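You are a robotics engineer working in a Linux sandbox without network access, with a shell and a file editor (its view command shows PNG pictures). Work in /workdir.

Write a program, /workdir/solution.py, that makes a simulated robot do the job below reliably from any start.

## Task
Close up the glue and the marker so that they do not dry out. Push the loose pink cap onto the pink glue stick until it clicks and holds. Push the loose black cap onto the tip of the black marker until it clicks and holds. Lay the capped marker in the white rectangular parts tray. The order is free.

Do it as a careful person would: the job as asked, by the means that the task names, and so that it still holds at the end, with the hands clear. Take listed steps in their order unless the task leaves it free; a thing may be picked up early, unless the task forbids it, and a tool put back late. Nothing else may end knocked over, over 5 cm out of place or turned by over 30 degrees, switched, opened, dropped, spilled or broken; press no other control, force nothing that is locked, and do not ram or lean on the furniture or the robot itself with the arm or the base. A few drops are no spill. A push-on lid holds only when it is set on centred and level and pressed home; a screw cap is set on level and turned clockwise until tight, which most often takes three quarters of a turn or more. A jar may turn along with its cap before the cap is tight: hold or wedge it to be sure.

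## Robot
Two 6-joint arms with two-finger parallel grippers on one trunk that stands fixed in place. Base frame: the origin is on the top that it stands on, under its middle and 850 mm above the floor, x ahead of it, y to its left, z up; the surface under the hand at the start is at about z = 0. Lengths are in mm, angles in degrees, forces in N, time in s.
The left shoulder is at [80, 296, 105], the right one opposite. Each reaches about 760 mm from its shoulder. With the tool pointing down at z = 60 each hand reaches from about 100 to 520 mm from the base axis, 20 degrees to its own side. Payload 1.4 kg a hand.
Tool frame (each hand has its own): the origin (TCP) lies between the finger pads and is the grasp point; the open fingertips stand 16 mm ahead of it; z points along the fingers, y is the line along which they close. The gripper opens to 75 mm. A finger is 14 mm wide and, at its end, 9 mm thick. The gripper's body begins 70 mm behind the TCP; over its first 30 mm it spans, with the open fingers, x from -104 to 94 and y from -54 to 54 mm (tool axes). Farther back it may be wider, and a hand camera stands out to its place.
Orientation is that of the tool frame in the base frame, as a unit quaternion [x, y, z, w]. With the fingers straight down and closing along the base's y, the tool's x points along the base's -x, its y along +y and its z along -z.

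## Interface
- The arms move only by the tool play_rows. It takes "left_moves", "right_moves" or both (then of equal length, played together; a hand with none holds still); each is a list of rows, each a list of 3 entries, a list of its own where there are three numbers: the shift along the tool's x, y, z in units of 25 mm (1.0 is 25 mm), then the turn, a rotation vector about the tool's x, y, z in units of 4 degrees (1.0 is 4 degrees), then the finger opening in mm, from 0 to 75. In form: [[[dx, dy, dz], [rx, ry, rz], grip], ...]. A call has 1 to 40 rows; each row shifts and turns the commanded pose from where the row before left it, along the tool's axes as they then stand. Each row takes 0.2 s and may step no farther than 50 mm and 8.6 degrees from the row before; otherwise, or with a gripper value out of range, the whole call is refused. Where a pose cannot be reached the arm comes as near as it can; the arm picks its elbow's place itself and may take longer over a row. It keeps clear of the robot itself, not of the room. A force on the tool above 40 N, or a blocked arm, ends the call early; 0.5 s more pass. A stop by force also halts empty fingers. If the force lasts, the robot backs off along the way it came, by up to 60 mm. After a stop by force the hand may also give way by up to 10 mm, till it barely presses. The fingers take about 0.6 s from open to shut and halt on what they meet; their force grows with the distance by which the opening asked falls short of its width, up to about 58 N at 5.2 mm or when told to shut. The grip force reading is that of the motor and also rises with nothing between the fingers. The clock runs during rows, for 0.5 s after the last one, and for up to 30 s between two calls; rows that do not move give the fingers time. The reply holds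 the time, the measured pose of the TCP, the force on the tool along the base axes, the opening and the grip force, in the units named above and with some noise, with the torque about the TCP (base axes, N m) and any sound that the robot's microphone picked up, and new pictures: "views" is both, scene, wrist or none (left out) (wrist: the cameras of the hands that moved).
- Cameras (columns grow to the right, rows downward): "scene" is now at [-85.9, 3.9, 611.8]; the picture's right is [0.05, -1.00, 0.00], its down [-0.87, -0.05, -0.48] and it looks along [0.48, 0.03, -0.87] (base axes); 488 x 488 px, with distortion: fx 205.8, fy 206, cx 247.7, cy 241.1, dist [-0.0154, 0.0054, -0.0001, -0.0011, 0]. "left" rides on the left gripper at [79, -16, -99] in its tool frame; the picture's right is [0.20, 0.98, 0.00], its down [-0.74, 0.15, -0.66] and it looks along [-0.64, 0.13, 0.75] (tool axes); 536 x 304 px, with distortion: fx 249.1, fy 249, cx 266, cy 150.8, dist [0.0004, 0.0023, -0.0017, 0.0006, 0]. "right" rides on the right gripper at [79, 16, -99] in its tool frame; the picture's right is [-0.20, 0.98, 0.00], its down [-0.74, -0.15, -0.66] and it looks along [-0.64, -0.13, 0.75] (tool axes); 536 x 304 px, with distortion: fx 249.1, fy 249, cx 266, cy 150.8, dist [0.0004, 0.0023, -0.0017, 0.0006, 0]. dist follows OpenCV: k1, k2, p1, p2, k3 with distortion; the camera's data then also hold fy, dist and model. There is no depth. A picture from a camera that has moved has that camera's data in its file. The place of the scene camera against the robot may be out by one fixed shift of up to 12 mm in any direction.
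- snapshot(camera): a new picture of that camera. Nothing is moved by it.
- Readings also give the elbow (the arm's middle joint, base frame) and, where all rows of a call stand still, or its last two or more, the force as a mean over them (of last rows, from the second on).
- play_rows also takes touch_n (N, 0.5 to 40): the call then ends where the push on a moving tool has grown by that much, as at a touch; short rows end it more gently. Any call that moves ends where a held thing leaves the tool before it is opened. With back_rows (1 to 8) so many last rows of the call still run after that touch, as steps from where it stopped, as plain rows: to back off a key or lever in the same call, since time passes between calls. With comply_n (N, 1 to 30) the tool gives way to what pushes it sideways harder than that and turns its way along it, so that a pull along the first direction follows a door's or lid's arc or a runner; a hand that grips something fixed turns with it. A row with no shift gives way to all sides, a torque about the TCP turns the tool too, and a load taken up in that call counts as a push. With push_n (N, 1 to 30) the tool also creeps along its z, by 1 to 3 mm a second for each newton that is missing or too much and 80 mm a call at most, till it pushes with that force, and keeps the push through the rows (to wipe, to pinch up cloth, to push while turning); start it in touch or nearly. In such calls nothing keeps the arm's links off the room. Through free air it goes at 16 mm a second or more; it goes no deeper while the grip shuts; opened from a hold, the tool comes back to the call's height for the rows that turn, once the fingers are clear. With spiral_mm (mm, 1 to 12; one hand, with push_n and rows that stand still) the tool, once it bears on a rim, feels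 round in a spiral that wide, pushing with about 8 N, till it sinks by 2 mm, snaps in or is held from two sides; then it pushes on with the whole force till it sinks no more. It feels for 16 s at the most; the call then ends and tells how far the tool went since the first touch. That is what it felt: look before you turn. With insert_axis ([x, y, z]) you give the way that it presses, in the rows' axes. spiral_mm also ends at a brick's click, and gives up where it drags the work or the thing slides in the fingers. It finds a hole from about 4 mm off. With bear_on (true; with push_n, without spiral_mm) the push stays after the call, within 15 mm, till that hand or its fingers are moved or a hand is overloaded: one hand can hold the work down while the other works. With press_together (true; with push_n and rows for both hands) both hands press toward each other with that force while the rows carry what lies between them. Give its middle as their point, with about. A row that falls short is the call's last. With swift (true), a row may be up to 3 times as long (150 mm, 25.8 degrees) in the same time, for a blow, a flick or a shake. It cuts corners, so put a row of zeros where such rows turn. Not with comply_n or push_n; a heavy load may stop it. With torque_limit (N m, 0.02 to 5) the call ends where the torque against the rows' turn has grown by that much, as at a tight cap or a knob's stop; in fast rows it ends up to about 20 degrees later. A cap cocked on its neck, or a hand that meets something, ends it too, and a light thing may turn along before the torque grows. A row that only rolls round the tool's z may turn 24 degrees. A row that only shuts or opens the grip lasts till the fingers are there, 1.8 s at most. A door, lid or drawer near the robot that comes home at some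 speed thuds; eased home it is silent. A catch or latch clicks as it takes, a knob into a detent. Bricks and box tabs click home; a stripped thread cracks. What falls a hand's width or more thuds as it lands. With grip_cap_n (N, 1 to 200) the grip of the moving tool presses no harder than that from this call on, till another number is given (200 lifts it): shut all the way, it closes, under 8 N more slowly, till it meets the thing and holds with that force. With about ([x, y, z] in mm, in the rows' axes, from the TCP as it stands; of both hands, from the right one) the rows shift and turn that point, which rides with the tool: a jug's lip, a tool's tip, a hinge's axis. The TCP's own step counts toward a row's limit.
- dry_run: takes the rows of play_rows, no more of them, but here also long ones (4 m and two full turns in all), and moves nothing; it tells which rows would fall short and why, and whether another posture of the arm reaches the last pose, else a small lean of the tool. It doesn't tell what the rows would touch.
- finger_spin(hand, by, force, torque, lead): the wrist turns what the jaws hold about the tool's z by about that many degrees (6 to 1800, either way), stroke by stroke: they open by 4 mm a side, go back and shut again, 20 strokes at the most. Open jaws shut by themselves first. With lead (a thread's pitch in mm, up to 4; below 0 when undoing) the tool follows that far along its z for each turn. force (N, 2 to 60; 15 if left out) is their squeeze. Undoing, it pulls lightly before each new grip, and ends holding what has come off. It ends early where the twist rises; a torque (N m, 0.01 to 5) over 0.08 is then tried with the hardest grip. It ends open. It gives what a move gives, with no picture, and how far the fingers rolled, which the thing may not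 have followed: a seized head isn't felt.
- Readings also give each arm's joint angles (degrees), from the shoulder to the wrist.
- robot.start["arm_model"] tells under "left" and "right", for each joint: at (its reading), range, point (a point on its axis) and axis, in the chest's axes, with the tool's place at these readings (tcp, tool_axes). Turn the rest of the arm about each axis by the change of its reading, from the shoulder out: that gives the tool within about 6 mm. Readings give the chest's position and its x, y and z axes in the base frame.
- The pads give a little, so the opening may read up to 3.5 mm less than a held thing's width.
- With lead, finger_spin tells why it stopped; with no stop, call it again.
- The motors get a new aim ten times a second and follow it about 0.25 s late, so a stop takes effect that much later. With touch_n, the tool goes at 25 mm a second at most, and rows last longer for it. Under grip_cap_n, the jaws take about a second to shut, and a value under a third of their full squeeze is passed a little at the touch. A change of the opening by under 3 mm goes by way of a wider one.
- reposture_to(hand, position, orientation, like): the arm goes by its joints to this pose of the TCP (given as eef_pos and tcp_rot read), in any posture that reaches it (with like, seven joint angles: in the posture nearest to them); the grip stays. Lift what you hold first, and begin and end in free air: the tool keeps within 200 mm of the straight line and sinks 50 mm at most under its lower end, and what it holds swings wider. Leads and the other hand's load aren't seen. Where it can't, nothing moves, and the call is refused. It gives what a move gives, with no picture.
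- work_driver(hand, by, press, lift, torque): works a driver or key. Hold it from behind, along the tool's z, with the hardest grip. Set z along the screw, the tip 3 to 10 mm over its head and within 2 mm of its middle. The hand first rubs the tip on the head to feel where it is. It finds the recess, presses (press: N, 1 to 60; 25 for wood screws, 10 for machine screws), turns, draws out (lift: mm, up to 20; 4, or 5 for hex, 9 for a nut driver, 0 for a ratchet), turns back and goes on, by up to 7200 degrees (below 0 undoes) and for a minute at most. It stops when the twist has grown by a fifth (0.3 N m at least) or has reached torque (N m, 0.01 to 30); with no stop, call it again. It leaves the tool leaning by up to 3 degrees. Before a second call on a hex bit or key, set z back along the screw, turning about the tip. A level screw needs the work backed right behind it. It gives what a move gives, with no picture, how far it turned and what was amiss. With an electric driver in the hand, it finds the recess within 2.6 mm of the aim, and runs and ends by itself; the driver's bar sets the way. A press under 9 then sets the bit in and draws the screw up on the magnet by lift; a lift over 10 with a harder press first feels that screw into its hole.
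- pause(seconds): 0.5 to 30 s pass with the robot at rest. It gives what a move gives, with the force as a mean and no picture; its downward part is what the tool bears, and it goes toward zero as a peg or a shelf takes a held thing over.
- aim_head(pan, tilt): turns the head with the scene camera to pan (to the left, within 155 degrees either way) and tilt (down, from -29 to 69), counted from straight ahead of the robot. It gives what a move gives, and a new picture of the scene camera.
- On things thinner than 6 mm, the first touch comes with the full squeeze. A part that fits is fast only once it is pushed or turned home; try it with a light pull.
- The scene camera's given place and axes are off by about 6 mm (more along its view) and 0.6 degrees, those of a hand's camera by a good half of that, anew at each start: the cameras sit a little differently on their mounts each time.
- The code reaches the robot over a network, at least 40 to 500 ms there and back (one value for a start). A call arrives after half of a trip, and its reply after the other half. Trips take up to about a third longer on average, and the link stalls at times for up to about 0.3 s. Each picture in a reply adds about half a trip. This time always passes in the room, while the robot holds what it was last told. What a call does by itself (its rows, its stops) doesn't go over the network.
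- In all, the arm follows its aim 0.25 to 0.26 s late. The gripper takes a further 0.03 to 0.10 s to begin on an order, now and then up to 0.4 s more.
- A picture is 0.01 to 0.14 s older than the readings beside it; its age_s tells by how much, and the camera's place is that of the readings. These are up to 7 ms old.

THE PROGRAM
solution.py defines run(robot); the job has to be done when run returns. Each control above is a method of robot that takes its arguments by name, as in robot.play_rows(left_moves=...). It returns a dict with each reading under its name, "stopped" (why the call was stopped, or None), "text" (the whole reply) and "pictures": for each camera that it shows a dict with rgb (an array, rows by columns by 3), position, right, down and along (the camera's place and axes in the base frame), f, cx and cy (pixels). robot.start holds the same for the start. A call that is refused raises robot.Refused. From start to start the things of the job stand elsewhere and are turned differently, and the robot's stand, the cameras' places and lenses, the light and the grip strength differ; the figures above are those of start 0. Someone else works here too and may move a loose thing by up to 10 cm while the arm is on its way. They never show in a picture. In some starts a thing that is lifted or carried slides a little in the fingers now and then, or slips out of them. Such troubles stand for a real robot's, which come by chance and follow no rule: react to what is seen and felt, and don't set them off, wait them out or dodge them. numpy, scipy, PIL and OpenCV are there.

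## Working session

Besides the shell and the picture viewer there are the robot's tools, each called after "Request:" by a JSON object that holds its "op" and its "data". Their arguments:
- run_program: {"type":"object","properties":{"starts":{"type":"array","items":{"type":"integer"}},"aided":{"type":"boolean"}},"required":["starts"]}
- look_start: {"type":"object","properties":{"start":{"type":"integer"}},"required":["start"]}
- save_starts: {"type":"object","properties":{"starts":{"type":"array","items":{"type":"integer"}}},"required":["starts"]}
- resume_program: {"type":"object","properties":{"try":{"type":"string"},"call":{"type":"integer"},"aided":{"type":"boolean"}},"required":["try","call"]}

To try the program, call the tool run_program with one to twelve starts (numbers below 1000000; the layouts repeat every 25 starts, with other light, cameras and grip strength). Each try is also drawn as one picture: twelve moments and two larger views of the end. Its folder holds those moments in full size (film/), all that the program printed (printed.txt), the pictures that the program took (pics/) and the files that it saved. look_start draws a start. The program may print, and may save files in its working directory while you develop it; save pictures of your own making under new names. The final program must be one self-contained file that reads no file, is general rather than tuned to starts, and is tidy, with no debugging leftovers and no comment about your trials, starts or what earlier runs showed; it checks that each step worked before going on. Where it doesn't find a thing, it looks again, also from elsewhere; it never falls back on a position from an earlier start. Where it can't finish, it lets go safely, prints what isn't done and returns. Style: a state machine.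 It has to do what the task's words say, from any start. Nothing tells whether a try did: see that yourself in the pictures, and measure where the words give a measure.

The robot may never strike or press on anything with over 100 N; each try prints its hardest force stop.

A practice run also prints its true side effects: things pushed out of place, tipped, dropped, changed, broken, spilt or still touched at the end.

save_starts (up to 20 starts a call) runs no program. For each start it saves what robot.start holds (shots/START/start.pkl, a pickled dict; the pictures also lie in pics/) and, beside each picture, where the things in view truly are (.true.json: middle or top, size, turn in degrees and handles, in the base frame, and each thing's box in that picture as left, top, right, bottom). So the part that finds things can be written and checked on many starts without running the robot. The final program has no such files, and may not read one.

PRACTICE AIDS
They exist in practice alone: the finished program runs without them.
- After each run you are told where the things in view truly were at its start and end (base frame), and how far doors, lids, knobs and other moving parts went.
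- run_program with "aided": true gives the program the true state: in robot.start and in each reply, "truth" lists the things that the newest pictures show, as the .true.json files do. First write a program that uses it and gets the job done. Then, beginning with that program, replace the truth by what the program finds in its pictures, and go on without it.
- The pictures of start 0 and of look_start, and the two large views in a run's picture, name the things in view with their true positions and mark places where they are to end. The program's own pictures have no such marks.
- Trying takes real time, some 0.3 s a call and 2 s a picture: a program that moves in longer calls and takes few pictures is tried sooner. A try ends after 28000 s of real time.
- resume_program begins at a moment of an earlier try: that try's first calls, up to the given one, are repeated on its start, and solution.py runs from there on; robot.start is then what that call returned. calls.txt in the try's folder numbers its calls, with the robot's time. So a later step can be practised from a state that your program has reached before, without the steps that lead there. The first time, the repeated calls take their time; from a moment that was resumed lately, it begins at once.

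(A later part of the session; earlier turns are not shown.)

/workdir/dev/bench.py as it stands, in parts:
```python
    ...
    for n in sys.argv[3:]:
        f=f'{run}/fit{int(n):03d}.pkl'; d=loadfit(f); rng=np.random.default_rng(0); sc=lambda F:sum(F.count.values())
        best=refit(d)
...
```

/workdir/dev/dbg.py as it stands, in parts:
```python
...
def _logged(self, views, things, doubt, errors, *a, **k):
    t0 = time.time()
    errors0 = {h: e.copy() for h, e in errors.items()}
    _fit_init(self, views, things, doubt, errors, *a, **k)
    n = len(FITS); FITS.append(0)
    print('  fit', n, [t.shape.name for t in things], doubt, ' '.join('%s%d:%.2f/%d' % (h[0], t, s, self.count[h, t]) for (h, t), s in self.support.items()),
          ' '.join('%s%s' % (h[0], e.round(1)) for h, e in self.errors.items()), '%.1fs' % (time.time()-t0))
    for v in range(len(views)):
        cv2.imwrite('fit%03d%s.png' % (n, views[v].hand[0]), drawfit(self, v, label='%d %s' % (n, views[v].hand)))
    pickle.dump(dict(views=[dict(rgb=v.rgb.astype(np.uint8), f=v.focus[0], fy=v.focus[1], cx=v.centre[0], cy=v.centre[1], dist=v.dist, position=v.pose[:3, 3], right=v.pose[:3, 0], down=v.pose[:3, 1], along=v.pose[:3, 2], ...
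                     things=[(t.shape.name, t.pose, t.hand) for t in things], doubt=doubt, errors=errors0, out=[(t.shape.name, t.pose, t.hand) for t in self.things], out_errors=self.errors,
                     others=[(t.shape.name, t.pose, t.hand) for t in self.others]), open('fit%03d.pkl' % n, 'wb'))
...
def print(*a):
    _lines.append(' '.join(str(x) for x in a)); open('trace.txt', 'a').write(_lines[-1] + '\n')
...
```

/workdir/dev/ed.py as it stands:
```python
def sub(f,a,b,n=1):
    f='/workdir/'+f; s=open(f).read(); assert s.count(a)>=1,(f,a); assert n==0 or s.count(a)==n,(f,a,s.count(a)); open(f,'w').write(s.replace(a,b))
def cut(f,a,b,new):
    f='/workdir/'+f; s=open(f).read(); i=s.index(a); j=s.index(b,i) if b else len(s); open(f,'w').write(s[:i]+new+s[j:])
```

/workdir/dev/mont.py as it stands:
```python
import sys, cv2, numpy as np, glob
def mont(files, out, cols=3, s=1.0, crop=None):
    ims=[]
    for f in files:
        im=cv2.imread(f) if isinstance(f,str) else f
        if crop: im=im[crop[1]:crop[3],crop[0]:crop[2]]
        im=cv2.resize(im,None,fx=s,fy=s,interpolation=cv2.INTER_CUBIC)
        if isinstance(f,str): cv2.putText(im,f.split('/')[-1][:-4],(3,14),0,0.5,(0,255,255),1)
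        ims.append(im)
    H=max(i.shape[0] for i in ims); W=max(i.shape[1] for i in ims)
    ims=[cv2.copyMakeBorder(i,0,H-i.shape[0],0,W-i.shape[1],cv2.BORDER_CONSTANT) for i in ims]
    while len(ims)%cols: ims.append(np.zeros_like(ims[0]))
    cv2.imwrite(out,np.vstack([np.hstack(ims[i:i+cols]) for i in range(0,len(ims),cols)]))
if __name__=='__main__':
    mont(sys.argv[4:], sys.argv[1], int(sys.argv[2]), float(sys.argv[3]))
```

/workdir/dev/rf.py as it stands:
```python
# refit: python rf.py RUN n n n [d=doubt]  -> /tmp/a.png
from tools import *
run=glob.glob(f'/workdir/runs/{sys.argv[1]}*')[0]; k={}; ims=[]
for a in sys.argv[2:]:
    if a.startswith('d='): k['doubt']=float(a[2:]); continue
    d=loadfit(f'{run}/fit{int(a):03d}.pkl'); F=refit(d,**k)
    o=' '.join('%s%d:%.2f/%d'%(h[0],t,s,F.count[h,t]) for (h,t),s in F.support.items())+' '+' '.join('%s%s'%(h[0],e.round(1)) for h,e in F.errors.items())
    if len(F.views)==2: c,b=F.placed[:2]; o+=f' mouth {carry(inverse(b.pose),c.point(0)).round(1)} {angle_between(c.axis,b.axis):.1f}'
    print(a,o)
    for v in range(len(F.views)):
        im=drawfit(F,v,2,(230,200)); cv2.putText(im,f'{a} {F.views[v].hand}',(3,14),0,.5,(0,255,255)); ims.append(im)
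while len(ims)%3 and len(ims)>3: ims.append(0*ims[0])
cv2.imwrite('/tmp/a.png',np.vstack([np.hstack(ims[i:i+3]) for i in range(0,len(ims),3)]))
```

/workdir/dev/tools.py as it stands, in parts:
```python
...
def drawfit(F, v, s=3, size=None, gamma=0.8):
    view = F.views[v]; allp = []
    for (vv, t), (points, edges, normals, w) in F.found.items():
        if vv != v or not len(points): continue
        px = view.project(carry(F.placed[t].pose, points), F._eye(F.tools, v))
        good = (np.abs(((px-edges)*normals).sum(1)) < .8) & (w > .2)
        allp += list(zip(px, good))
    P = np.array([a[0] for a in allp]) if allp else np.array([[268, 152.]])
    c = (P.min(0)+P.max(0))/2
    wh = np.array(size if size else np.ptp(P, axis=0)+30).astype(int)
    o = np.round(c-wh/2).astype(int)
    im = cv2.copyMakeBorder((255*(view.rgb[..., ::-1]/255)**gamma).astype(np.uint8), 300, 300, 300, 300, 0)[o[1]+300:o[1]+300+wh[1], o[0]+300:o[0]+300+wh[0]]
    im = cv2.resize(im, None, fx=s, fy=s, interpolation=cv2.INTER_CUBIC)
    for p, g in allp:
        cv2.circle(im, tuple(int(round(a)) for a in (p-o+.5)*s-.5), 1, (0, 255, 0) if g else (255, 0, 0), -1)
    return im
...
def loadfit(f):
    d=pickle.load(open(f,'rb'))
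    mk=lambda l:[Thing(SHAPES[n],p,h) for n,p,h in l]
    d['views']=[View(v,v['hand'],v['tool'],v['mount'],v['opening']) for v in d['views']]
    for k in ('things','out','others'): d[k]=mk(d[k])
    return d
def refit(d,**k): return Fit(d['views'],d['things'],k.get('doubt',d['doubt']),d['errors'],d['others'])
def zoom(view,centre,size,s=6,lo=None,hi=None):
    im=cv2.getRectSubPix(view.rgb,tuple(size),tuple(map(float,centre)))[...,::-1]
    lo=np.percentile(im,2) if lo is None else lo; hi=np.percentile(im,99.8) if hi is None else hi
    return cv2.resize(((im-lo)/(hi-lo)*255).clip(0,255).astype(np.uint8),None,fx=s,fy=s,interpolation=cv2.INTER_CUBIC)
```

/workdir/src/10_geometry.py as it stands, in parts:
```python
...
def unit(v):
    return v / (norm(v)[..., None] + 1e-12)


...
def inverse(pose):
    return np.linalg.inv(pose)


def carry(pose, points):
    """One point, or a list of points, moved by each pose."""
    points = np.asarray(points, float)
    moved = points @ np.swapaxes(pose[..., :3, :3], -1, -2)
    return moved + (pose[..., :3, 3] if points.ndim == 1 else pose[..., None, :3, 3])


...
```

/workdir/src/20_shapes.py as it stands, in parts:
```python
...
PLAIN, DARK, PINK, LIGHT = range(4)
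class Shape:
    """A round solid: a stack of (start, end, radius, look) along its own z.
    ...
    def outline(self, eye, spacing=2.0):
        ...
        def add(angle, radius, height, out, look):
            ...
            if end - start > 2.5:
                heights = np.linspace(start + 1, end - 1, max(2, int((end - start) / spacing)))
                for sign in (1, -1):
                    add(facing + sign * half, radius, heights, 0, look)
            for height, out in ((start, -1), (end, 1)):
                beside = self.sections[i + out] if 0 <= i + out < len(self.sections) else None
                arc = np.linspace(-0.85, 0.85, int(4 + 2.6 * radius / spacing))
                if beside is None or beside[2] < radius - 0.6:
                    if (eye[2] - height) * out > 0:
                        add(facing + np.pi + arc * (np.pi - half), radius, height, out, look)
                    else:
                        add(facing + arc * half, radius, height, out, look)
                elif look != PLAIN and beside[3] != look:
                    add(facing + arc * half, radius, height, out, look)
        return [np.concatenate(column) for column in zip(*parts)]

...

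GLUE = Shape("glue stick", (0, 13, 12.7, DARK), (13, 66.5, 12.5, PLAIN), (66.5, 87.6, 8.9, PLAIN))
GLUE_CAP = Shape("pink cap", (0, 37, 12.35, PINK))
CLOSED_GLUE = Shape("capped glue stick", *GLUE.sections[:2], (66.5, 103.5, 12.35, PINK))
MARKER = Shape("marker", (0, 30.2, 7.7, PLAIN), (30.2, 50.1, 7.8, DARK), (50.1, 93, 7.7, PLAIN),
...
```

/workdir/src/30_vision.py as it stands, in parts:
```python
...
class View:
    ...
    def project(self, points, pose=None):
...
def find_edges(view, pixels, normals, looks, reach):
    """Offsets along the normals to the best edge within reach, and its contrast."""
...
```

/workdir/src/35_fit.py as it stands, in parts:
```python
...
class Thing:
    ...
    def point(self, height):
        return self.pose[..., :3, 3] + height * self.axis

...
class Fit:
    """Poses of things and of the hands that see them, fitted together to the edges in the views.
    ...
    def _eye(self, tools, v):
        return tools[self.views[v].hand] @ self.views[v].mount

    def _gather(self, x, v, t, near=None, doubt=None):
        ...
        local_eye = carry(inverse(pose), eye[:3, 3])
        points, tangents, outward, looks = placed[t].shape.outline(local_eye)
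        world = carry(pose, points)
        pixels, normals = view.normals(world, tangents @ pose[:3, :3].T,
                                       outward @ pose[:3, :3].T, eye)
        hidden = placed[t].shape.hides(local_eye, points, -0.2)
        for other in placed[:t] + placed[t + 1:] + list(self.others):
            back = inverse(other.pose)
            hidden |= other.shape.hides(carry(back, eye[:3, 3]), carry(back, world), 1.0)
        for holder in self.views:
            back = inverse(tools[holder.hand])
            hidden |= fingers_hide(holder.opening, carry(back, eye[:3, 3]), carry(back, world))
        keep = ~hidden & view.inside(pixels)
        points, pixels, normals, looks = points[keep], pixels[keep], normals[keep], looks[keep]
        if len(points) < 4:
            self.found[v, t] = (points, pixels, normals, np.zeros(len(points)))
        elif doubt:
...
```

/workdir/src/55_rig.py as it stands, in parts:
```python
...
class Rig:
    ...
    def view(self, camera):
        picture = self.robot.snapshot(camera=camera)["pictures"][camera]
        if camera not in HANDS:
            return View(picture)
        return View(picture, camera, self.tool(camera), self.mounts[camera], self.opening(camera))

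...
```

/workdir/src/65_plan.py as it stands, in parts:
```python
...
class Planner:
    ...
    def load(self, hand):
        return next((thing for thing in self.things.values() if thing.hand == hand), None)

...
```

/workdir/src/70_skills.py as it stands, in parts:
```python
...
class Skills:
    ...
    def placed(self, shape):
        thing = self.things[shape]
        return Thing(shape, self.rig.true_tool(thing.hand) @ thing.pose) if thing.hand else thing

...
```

```bash
cd /workdir/dev && cat > tr.py <<'E'
# compact trace: python tr.py RUN START [from-fit to-fit]
import sys,re,glob
L=open(glob.glob(f'/workdir/runs/{sys.argv[1]}_start{sys.argv[2]}/trace.txt')[0]).read().splitlines()
a,b=(int(sys.argv[3]),int(sys.argv[4])) if len(sys.argv)>3 else (-1,999)
n=-1;o=''
for l in L:
    l=l.strip()
    m=re.match(r'fit (\d+) \[(.*?)\] (\S+) (.*?) [lr]\[',l)
    if m: n=int(m[1]); l='#%s %s'%(m[1],re.sub(r'0\.(\d\d)',r'\1',m[4]))
    if not a<=n<=b: continue
    if l.startswith('creep'): o+=' '+l[6:].replace(' ','/'); continue
    if l.startswith('before'): continue
    if l.startswith(('press','pull')): l=re.sub(r'array|\s+|\[\[.*','',l)
    l=re.sub(r'\s+',' ',l).replace('mouth ','M').replace('found ','').replace('[0. 0. 1.]','').replace('array','')
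    o+=('\n' if l.isupper() and not l.startswith('M[') else ' | ')+l[:130]
print(o)
E
python tr.py 017 2 0 45; python tr.py 017 6 0 22
```

```text
 | #0 l0:83/149 | #1 l0:91/164 | #2 l0:78/140 | #3 l0:82/81
CHOOSE | plan [(1.0, 'black cap', 'right')]
PICK | #4 r0:1.00/44 | #5 r0:93/56 | #6 r0:92/55 | #7 r0:98/59 | #8 r0:1.00/34
CHOOSE
MEET | plan 0.71 [([302., -46., 88.]), ([215., -23., 135.])] | #9 l1:68/68 r0:97/34 l0:36/4 r1:50/23 | M[162.3 20.3 13.1]
SLIDE_ON | #10 l1:70/68 r0:97/35 l0:18/4 r1:38/23 | M[140.4 3.6 2.7] | #11 l1:66/65 r0:1.00/36 l0:19/5 r1:41/26 | M[129.5 4.4 5.6] | #12 l1:69/68 r0:95/35 l0:23/6 r1:37/23 | M[131.1 0.2 1.7] | #13 l1:64/62 r0:89/33 l0:21/6 r1:37/22 | M[125.8 1.7 0.9] | #14 l1:66/64 r0:89/33 l0:21/6 r1:29/18 | M[126.1 1.7 0.7] | #15 l1:65/62 r0:86/32 l0:21/6 r1:33/20 | M[126.1 1.6 0.9] | #16 l1:69/68 r0:89/33 l0:22/6 r1:37/23 | M[128.2 1.6 1.4] | #17 l1:63/60 r0:89/33 l0:25/7 r1:36/22 | M[126.4 1.1 1.1] 126.4/1.1 126.1/0.1 125.9/0.3 125.8/0.5 125.0/0.7 124.9/1.1 124.9/1.6 124.5/1.7 124.3/1.5 123.6/1.3 | #18 l1:52/49 r0:92/34 l0:21/6 r1:37/23 | M[124.3 1.6 7. ] | SLIDE_ON: the black cap does not go on
RECOVER
SURVEY | tray 0.74 [495. 195. 6.]  | glue stick 0.71 [291. 42. 44.]  | pink cap 0.56 [ 280. -140. 18.] 
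CHOOSE
MEET | plan 0.73 [([268., -34., 97.]), ([182., -39., 145.])] | #19 l1:70/78 r0:1.00/36 l0:1.00/24 r1:71/65 | M[131.4 18.3 11. ]
SLIDE_ON | #20 l1:70/74 r0:1.00/34 l0:1.00/28 r1:71/45 | M[132.1 2.6 0.8] | #21 l1:70/64 r0:97/34 l0:85/29 r1:58/32 | M[122.6 1.2 2.7] 122.6/1.2 120.4/0.3 118.5/0.3 117.1/0.3 114.4/1.1 113.1/0.5 111.0/0.2 | #22 l1:66/46 r0:1.00/35 l0:83/29 r1:82/36 | M[109.6 1.3 1.3] 109.6/1.3 108.5/1.5 109.1/1.1 108.9/0.9 109.0/0.9 108.8/1.0 109.2/0.4 108.0/0.9 106.6/1.0 105.6/0.7 105.4/0.6 100.9/1.0 | #23 l1:72/44 r0:1.00/35 l0:89/31 r1:74/32 | M[102.5 0.4 0.6] 102.5/0.4 100.1/0.2 97.7/0.3 | #24 l1:70/43 r0:1.00/35 l0:88/30 r1:75/33 | M[99.4 0.7 1. ]
PRESS | press5False[([1.1,-5.6,1.1]),([1.2,-1.5,-0.9])] | press9False[([2.6,-6.5,0.7]),([1.4,-2.1,-0.])] | ! 229.0 None ['heard: snap'] | press13True[([3.6,-8.3,0.5]),([1.1,-4.,1.3])] | #25 l1:64/36 r0:1.00/36 l0:86/30 r1:74/43 | M[94.3 0.5 2. ] | pull[([1.5,-4.4,1.6]),([4.2,-0.6,-1.6])]
HAND_OVER
CHOOSE
LAY | plan 0.95 [478. 192. 25.] | #26 l1:78/88 l0:76/113 | #27 l1:81/91 l0:73/128 | #28 l0:72/138 l1:88/170
CHOOSE | plan [(1.0, 'pink cap', 'right')]
PICK | #29 r0:1.00/69 | #30 r0:1.00/76 | #31 r0:97/74 | #32 r0:93/42
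CHOOSE
MEET | plan 1.0 [([194., 60., 142.]), ([289., 39., 149.])] | #33 r0:87/39 l0:95/39 l1:85/125 r1:61/48 | M[109. 21.2 4.2]
SLIDE_ON | #34 r0:76/34 l0:1.00/40 l1:80/117 r1:57/36 | M[100.4 1.7 1.1] | #35 r0:69/31 l0:1.00/42 l1:75/106 r1:76/47 | M[94.2 2. 0.4] | #36 r0:78/35 l0:1.00/41 l1:76/109 r1:75/48 | M[94.6 0.5 0.8] 94.6/0.5 93.3/0.6 91.3/0.3 | #37 r0:67/30 l0:78/32 l1:83/111 r1:68/44 | M[92.1 1.4 0.4] 92.1/1.4 92.3/0.7 91.0/1.0 90.0/1.5 90.0/1.5 89.9/0.8 89.3/1.2 89.3/1.8 89.0/0.8 88.8/1.2 | #38 r0:67/30 l0:86/36 l1:83/109 r1:70/47 | M[91.3 0.9 0.5] | #39 r0:71/32 l0:85/35 l1:81/106 r1:82/61 | M[91. 0.8 4. ] 91.0/0.8 | #40 r0:76/34 l0:86/37 l1:82/107 r1:81/60 | M[90.8 0.9 3.9] 90.8/0.9 85.9/2.5 84.5/0.6 82.2/0.5 | #41 r0:67/30 l0:98/40 l1:80/96 r1:65/43 | M[79.8 0.6 0.6] 79.8/0.6 79.0/1.5 77.4/1.5 74.1/1.2 72.7/0.7 70.5/1.1 | #42 r0:54/13 l0:89/16 l1:94/94 r1:82/59 | M[63.9 0.1 0.7]
PRESS | press5False[([-1.3,-2.5,-3.2])] | press9False[([-0.4,-0.8,-4.3])] | press13False[([-1.1,-0.9,-5.])] | ! 389.5 None ['heard: snap'] | press18True[([-1.5,-1.5,-6.8])] | #43 r0:41/9 l0:89/16 l1:85/85 r1:75/56 | M[64. 0.2 1.3] | pull[([-0.6,0.2,2.2])]
HAND_OVER
CHOOSE
RECOVER
SURVEY | capped glue stick 0.72 [293. 41. 52.]  | tray 0.63 [495. 195. 6.]  | capped marker 0.6 [504. 194. 8.] [-0.92 -0.39 -0. ]
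CHOOSE | end State.DONE
 | #0 l0:69/125 | #1 l0:82/148 | #2 l0:69/125 | #3 l0:71/128 | #4 l0:81/81
CHOOSE | plan [(1.0, 'black cap', 'right')]
PICK | #5 r0:1.00/60 | #6 r0:1.00/60 | #7 r0:88/53 | #8 r0:85/51 | #9 r0:1.00/29
CHOOSE
MEET | plan 0.74 [([259., 12., 92.]), ([187., -2., 159.])] | #10 l1:71/70 r0:1.00/30 l0:00/0 r1:30/18 | M[159.3 21.7 11.9]
SLIDE_ON | #11 l1:76/74 r0:1.00/30 l0:11/2 r1:29/18 | M[137.7 9.1 6.7] | #12 l1:67/64 r0:1.00/30 l0:12/2 r1:40/25 | M[138.9 7.7 5.1] | #13 l1:63/59 r0:1.00/30 l0:12/2 r1:29/19 | M[137.5 3.9 1.9] | #14 l1:62/58 r0:1.00/30 l0:12/2 r1:27/18 | M[138.6 6.2 3.4] | #15 l1:68/62 r0:97/31 l0:12/2 r1:30/19 | M[139.6 9.5 5.8] | SLIDE_ON: the black cap does not line up
RECOVER
SURVEY | tray 0.88 [552. 138. 6.]  | glue stick 0.72 [307. -34. 44.]  | SURVEY: cannot find the pink cap
RECOVER
SURVEY | tray 0.89 [555. 138. 6.]  | glue stick 0.73 [307. -34. 44.]  | SURVEY: cannot find the pink cap
RECOVER
SURVEY | tray 0.89 [552. 138. 6.]  | glue stick 0.73 [307. -34. 44.]  | SURVEY: cannot find the pink cap
RECOVER
SURVEY | tray 0.89 [555. 138. 6.]  | glue stick 0.73 [307. -34. 44.]  | SURVEY: cannot find the pink cap
RECOVER
SURVEY | tray 0.89 [555. 138. 6.]  | glue stick 0.73 [307. -34. 44.]  | SURVEY: cannot find the pink cap
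RECOVER
SURVEY | tray 0.89 [552. 138. 6.]  | glue stick 0.73 [307. -34. 44.]  | SURVEY: cannot find the pink cap | end State.GIVE_UP
```

```bash
cd /workdir/dev && sed -i 's/im=drawfit(F,v,2,(230,200))/im=drawfit(F,v,*((1,(536,304)) if k.get("full") else (2,(230,200))))/; s/    if a.startswith(.d=.)/    if a=="full": k["full"]=1; continue\n&/' rf.py && sed -i 's/^    c = (P.min(0)+P.max(0))\/2$/    c = (P.min(0)+P.max(0))\/2 if size != (536,304) else np.array([268,152.])/' tools.py && OMP_NUM_THREADS=1 python rf.py 017_start2 36 38 42 && cp /tmp/a.png /tmp/b.png && python rf.py 017_start2 full 9 && cp /tmp/a.png /tmp/c.png && python rf.py 017_start6 full 10 && python -c "
import cv2,numpy as np
cv2.imwrite('/tmp/a.png',np.vstack([cv2.imread('/tmp/c.png'),cv2.imread('/tmp/a.png')]))"
```

```text
36 r0:0.78/35 l0:1.00/41 l1:0.76/109 r1:0.75/48 l[-6.1  8.3  1.4  0.1  1.9  1.2] r[  7.   -9.9 -11.1  -3.8  -0.8  -0.2] mouth [-0.5 -0.  94.6] 0.8
38 r0:0.67/30 l0:0.86/36 l1:0.83/109 r1:0.70/47 l[-6.1  7.5  5.9  0.8  3.1  1.3] r[  7.5 -10.2  -7.4  -6.2  -0.1  -0.7] mouth [ 0.7 -0.6 91.3] 0.5
42 r0:0.54/13 l0:0.89/16 l1:0.94/94 r1:0.82/59 l[-5.5 10.1 -8.8 -1.4 -0.5  1. ] r[  6.3  -9.5 -17.4  -4.6  -0.3   0. ] mouth [-0.1 -0.  63.9] 0.7
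9 l1:0.68/68 r0:0.97/34 l0:0.36/4 r1:0.50/23 l[ -1.2  -1.7 -10.   -2.1  -8.4   3.5] r[ 1.2  1.7 10.   1.7  6.4 -3.3] mouth [ 17.9  -9.5 162.3] 13.1
10 l1:0.71/70 r0:1.00/30 l0:0.00/0 r1:0.30/18 l[ 5.4 11.1  1.5  2.6 -2.1  2.2] r[ -5.4 -11.1  -1.5  -3.5   2.7  -3. ] mouth [-14.2 -16.4 159.3] 11.9
```

View /tmp/a.png

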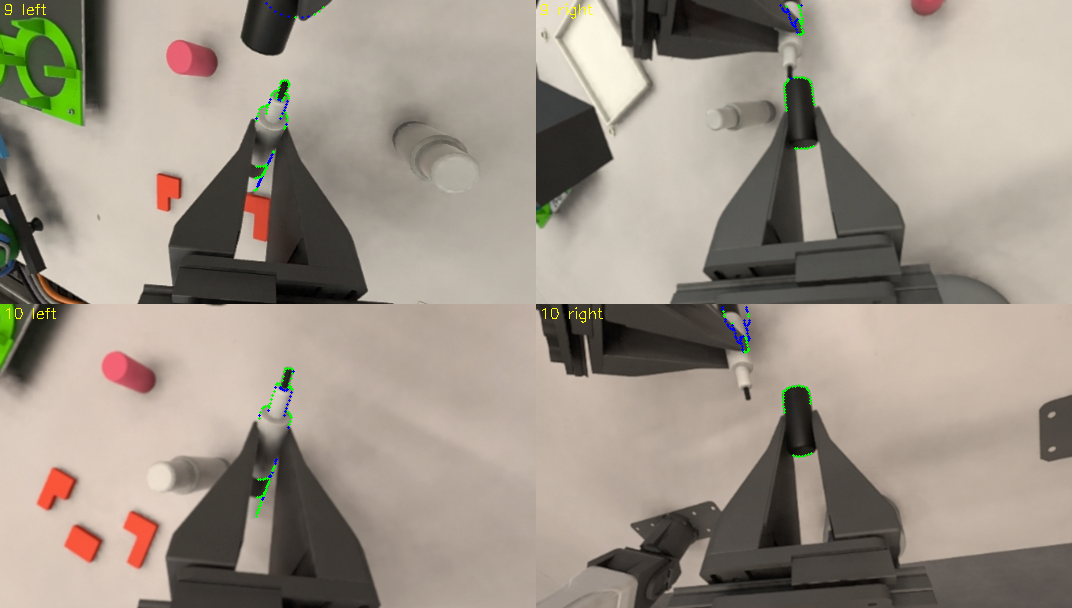

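View /tmp/b.png

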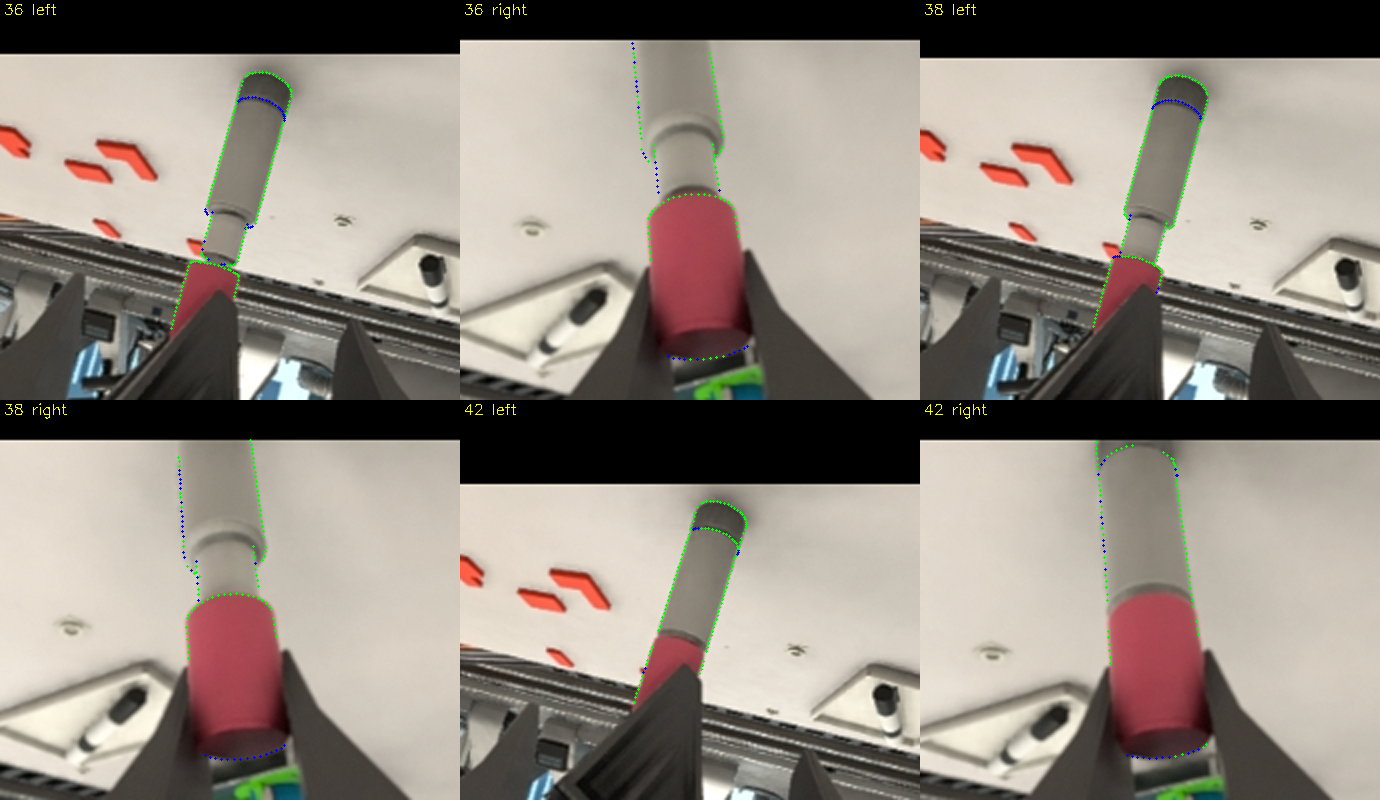

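```bash
cd /workdir/dev && cat > zf.py <<'E'
# zoom on a fit: python zf.py RUN n:hand:u:v ... -> /tmp/a.png (raw above, fit below)
from tools import *
run=glob.glob(f'/workdir/runs/{sys.argv[1]}*')[0]; ims=[]
for a in sys.argv[2:]:
    n,h,t,z=a.split(':'); d=loadfit(f'{run}/fit{int(n):03d}.pkl'); F=refit(d); v=[x.hand[0] for x in F.views].index(h); view=F.views[v]
    c=view.project(F.placed[int(t)].point(float(z)),F._eye(F.tools,v)); S=(64,120); s=6
    im=zoom(view,c,S,s)
    for (vv,t),(points,edges,normals,w) in F.found.items():
        if vv!=v or not len(points): continue
        px=view.project(carry(F.placed[t].pose,points),F._eye(F.tools,v)); good=(np.abs(((px-edges)*normals).sum(1))<.8)&(w>.2)
        for p,g in zip(px,good): cv2.circle(im,tuple(int(round(x)) for x in (p-c+(np.array(S)-1)/2+.5)*s-.5),1,(0,255,0) if g else (255,0,0),-1)
    ims.append(im)
cv2.imwrite('/tmp/a.png',np.hstack(ims))
E
OMP_NUM_THREADS=1 python zf.py 017_start2 33:l:1:46 36:l:1:50 42:l:1:46
```

```text
(no output)
```

View /tmp/a.png

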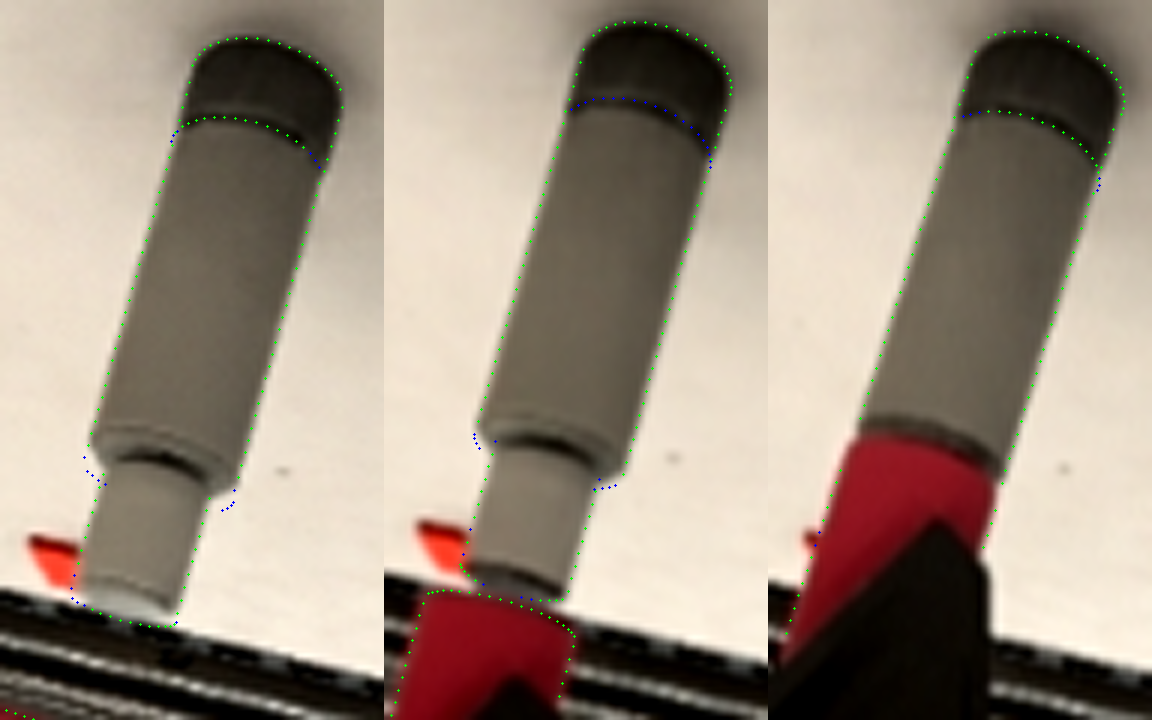

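```bash
cd /workdir/dev && cat bench.py; ls bench* ; python tr.py 017 4; python tr.py 017 0 50 99 | cut -c1-700 | tail -22
```

```text
# perturbation benchmark of first looks: python bench.py make RUN n.. | python bench.py
from tools import *
import os
def rel(F,i): # thing in the last view's tool frame
    return carry(inverse(F.tools[F.views[-1].hand]),F.placed[i].middle)
B='/workdir/dev/bench.pkl'; cases=pickle.load(open(B,'rb')) if os.path.exists(B) else {}
def perturbed(d,rng,errs,things,s=1.):
    e={h:errs[h]+s*np.r_[rng.uniform(-17,17,2),rng.uniform(-6,6),rng.uniform(-2.5,2.5,3)]*(1 if len(d['views'])==1 else .6) for h in errs}
    th=[t if t.hand or (t.upright and t.shape is not TRAY) else t.corrected(np.r_[0,0,0,0,0,rng.uniform(-4,4)]) for t in things]
    return Fit(d['views'],th,30 if len(d['views'])==1 else 25,e,d['others'])
if len(sys.argv)>1 and sys.argv[1]=='make':
    run=glob.glob(f'/workdir/runs/{sys.argv[2]}*')[0]
    for n in sys.argv[3:]:
        f=f'{run}/fit{int(n):03d}.pkl'; d=loadfit(f); rng=np.random.default_rng(0); sc=lambda F:sum(F.count.values())
        best=refit(d)
        for i in range(8): best=max(best,perturbed(d,rng,best.errors,best.things,.6),key=sc)
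        cases[f]=(best.errors,[t.pose for t in best.things],[rel(best,i) for i in range(len(best.things))]); print(f,best.support,best.errors)
    pickle.dump(cases,open(B,'wb'))
else:
    tot=0;N=0;t0=time.time()
    for f,(errs,poses,rels) in cases.items():
        d=loadfit(f); rng=np.random.default_rng(1); things=[Thing(t.shape,p,t.hand) for t,p in zip(d['things'],poses)]; o=[]
        for i in range(8):
            F=perturbed(d,rng,errs,things); e=max(norm(rel(F,j)-r) for j,r in enumerate(rels)); o.append(f'{e:4.1f}'); tot+=e<3; N+=1
        print(f[14:17],f[-7:-4],things[0].shape.name[:6].ljust(6),len(d['views']),' '.join(o),flush=True)
    print(tot,'of',N,round(time.time()-t0))
bench.pkl
bench.py

PREPARE | mount left 0.92 | mount right 0.89
SURVEY | black cap 0.99 [326. 201. 18.]  | marker 0.8 [293. 138. 8.] [0.03 1. 0. ] | glue stick 0.75 [160. 46. 44.]  | tray 0.73 [561. 75. 6.]  | pink cap 0.62 [ 289. -141. 18.] 
CHOOSE | plan [(1.0, 'marker', 'left'), (1.0, 'black cap', 'right')]
PICK | #0 l0:79/142 | #1 l0:06/10 | PICK: the marker is not where it was expected
RECOVER
SURVEY | black cap 1.01 [326. 201. 18.]  | marker 0.87 [270. 187. 8.] [0.17 0.98 0. ] | glue stick 0.74 [160. 46. 44.]  | tray 0.73 [561. 75. 6.]  | pink cap 0.61 [ 289. -141. 18.] 
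CHOOSE | plan [(0.57, 'marker', 'left'), (1.0, 'black cap', 'right')]
PICK | #2 l0:80/144 | #3 l0:79/143 | #4 l0:78/141 | #5 l0:80/144 | #6 l0:82/84
CHOOSE | plan [(1.0, 'black cap', 'right')]
PICK | ! 61.4 stopped in row 19 (left hand): the held thing left the tool; the commanded pose is now the measured one ['heard: thud'] | PICK: a move ended early (stopped in row 19 (left hand): the held thing left the tool; the commanded pose is now the measured one)
RECOVER | RECOVER: the marker is not in the left hand
RECOVER
SURVEY | black cap 1.01 [326. 201. 18.]  | marker 1.0 [310. 311. 8.] [-0.81 0.59 0. ] | glue stick 0.75 [160. 46. 44.]  | tray 0.73 [561. 75. 6.]  | pink cap 0.61 [ 289. -141. 18.] 
CHOOSE | plan [(1.0, 'marker', 'left'), (1.0, 'black cap', 'right')]
PICK | #7 l0:56/100 | #8 l0:62/111 | #9 l0:77/138 | #10 l0:81/146 | #11 l0:21/21 | PICK: the marker is not where it was expected
RECOVER
SURVEY | black cap 1.01 [326. 201. 18.]  | glue stick 0.75 [160. 46. 44.]  | tray 0.72 [561. 75. 6.]  | pink cap 0.62 [ 289. -141. 18.] 
CHOOSE | plan [(1.0, 'black cap', 'right')]
PICK | #12 r0:1.00/60 | #13 r0:43/26 | PICK: the black cap is not where it was expected
RECOVER
SURVEY | black cap 0.89 [326. 201. 18.]  | glue stick 0.74 [160. 46. 44.]  | tray 0.73 [561. 75. 6.]  | pink cap 0.62 [ 290. -141. 18.] 
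CHOOSE | plan [(1.0, 'black cap', 'right')]
PICK | #14 r0:1.00/60 | #15 r0:95/57 | #16 r0:97/58 | #17 r0:47/28 | #18 r0:93/56 | #19 r0:1.00/32
CHOOSE
MEET | plan 0.8 [([278., -89., 89.]), ([196., -85., 150.])] | #20 l1:24/21 r0:1.00/32 l0:00/0 r1:29/18 | MEET: the marker is not where it was expected
RECOVER
SURVEY | tray 0.74 [561. 75. 6.]  | glue stick 0.72 [160. 46. 44.]  | pink cap 0.56 [ 280. -135. 18.] 
CHOOSE
MEET | plan 0.8 [([278., 87., 87.]), ([182., 93., 123.])] | #21 l1:20/17 r0:97/30 l0:00/0 r1:37/22 | MEET: the marker is not where it was expected | end State.GIVE_UP
```

```bash
cd /workdir/dev && OMP_NUM_THREADS=1 python rf.py 017_start4 7 10 11 13 16 17; python tr.py 017 0 | tail -22 | cut -c1-330 | head -14
```

```text
7 l0:0.56/100 l[-1.2  5.5  5.7  0.8  0.3  0.2]
10 l0:0.81/146 l[ 1.9  4.5 -1.2 -0.9 -1.4  0.1]
11 l0:0.21/21 l[0. 0. 0. 0. 0. 0.]
13 r0:0.43/26 r[ 2.9 -1.6 -5.2  1.5  3.5 -0.4]
16 r0:0.97/58 r[ 2.8 -1.  -7.  -2.9  3.3 -0.1]
17 r0:0.47/28 r[ 0.2  0.2 -6.  -2.7  3.2  0.4]
SURVEY | capped glue stick 0.63 [340. 19. 52.]  | tray 0.45 [471. 60. 6.] 
CHOOSE
LAY | plan 0.96 [466. 63. 26.] | #43 l1:90/108 l0:77/112 | #44 l1:80/96 l0:64/102 | #45 l0:73/140 l1:81/163
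CHOOSE
RECOVER
SURVEY | capped glue stick 0.66 [340. 21. 52.]  | capped marker 0.65 [478. 59. 8.] [-0.86 0.52 0. ] | tray 0.38 [501. 120. 6.] 
CHOOSE | plan [(0.14, 'capped marker', 'left')] | plan [(-2.06, 'capped marker', 'right')] | CHOOSE: no hand can grasp the capped marker
RECOVER
SURVEY | capped marker 0.64 [477. 59. 8.] [-0.86 0.52 0. ] | capped glue stick 0.63 [342. 21. 52.]  | tray 0.39 [501. 120. 6.] 
CHOOSE | plan [(0.13, 'capped marker', 'left')] | plan [(-2.05, 'capped marker', 'right')] | CHOOSE: no hand can grasp the capped marker
RECOVER
SURVEY | capped glue stick 0.66 [340. 21. 52.]  | capped marker 0.63 [477. 59. 8.] [-0.86 0.52 0. ] | tray 0.39 [501. 120. 6.] 
CHOOSE | plan [(0.13, 'capped marker', 'left')] | plan [(-2.05, 'capped marker', 'right')] | CHOOSE: no hand can grasp the capped marker
RECOVER
```

View /tmp/a.png

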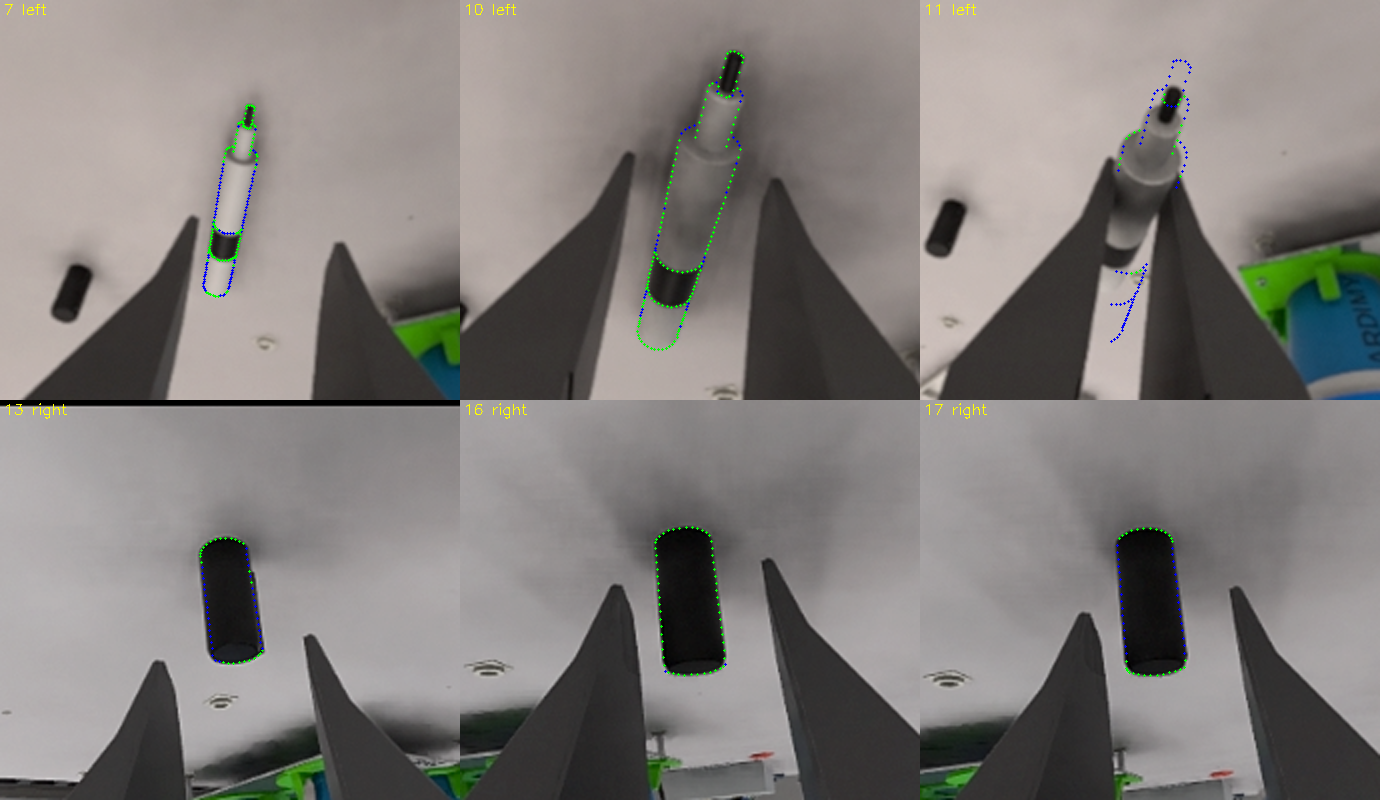

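```bash
cd /workdir/dev && cat > e_tmp.py <<'E'
from ed import *
f='src/20_shapes.py'
sub(f,'''                    if (eye[2] - height) * out > 0:
                        add(facing + np.pi + arc * (np.pi - half), radius, height, out, look)
                    else:
                        add(facing + arc * half, radius, height, out, look)
''','''                    face_seen = (eye[2] - height) * out > 0
                    if face_seen:
                        add(facing + np.pi + arc * (np.pi - half), radius, height, out, look)
                    if look == PLAIN or not face_seen:
                        add(facing + arc * half, radius, height, out, look)
''')
sub(f,'''GLUE = Shape("glue stick", (0, 13, 12.7, DARK), (13, 66.5, 12.5, PLAIN), (66.5, 87.6, 8.9, PLAIN))''',
'''GLUE = Shape("glue stick", (0, 13, 12.7, DARK), (13, 64.8, 12.5, PLAIN), (64.8, 87.6, 8.9, PLAIN))''')
sub(f,'''*GLUE.sections[:2], (66.5, 103.5, 12.35, PINK))''','''GLUE.sections[0], (13, 66.5, 12.5, PLAIN),
                    (66.5, 103.5, 12.35, PINK))''')
sub('src/35_fit.py',"carry(back, world), 1.0)","carry(back, world), -0.3)")
E
python e_tmp.py; cat > t22.py <<'E'
# mean offsets of each arc, in mm along the axis
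from tools import *
import collections
name=sys.argv[1]; acc=collections.defaultdict(list)
for f in sorted(glob.glob('/workdir/runs/01[67]*/fit*.pkl')):
    d=pickle.load(open(f,'rb')); names=[t[0] for t in d['things']]
    if name not in names or (name=='glue stick' and int(f[-5])%2) or (name=='marker' and int(f[-7:-4])%4): continue
    d=loadfit(f); t=names.index(name); F=Fit(d['views'],d['out'],4,{**d['errors'],**d['out_errors']},d['others'])
    for v,view in enumerate(F.views):
        if F.support[view.hand,t]<.6: continue
        points,edges,normals,w=F.found[v,t]; pose=F.placed[t].pose; eye=F._eye(F.tools,v); le=carry(inverse(pose),eye[:3,3])
        px=view.project(carry(pose,points),eye); dz=((view.project(carry(pose,points+Z),eye)-px)*normals).sum(1)
        rad=unit(points*(1,1,0)); dr=((view.project(carry(pose,points+rad),eye)-px)*normals).sum(1)
        sh,c=find_edges(view,px,normals,np.zeros(len(px),int),2.5)
        hs={h for s in F.placed[t].shape.sections for h in s[:2]}
        g=collections.defaultdict(list)
        for p,s,cc,a,b in zip(points,sh,c,dz,dr):
            r=round(float(np.hypot(*p[:2])),1); h=[x for x in hs if abs(x-p[2])<.01]
            if h and abs(a)>.45 and cc>.04: g[h[0],r,'near' if p[:2]@le[:2]>r*r else 'far'].append(s/a)
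            elif not h and cc>.04: g[-1,r,'side'].append(s/b)
        for k,x in g.items():
            if len(x)>2: acc[k].append(np.median(x))
for k in sorted(acc): print(k,len(acc[k]),np.percentile(acc[k],[15,50,85]).round(2))
E
(OMP_NUM_THREADS=1 python t22.py 'glue stick' > /tmp/o1 & OMP_NUM_THREADS=1 python t22.py marker > /tmp/o2; wait); cat /tmp/o1 /tmp/o2
```

```text
(-1, 8.9, 'side') 35 [-0.18 -0.1   0.07]
(-1, 12.5, 'side') 49 [-0.07 -0.01  0.06]
(-1, 12.7, 'side') 36 [-0.03  0.14  0.21]
(0, 12.7, 'near') 22 [-1.06  0.02  0.13]
(13, 12.7, 'near') 33 [0.22 0.51 1.56]
(64.8, 12.5, 'far') 36 [-0.61 -0.26  0.13]
(64.8, 12.5, 'near') 49 [-0.15  0.13  0.47]
(87.6, 8.9, 'far') 14 [-0.85 -0.22  0.25]
(87.6, 8.9, 'near') 28 [-0.17  0.06  0.17]
(-1, 1.8, 'side') 41 [-0.03  0.04  0.12]
(-1, 3.9, 'side') 16 [-0.37  0.18  0.51]
(-1, 4.0, 'side') 58 [-0.03  0.19  0.42]
(-1, 7.7, 'side') 63 [-0.15  0.04  0.14]
(-1, 7.8, 'side') 48 [-0.13  0.01  0.13]
(0, 7.7, 'near') 12 [-0.02  0.1   0.44]
(30.2, 7.8, 'near') 31 [-0.11  0.07  0.25]
(50.1, 7.8, 'near') 46 [-0.53 -0.14  0.08]
(93, 7.7, 'far') 58 [-0.21  0.04  0.4 ]
(93, 7.7, 'near') 63 [-0.25 -0.07  0.05]
(108.1, 1.8, 'near') 43 [-0.62  0.12  0.41]
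(108.1, 3.9, 'far') 1 [-0.66 -0.66 -0.66]
(108.1, 4.0, 'far') 38 [-0.58 -0.3   0.06]
(108.1, 4.0, 'near') 46 [0.17 0.44 0.71]
(117, 1.8, 'far') 36 [-0.57 -0.18 -0.06]
```

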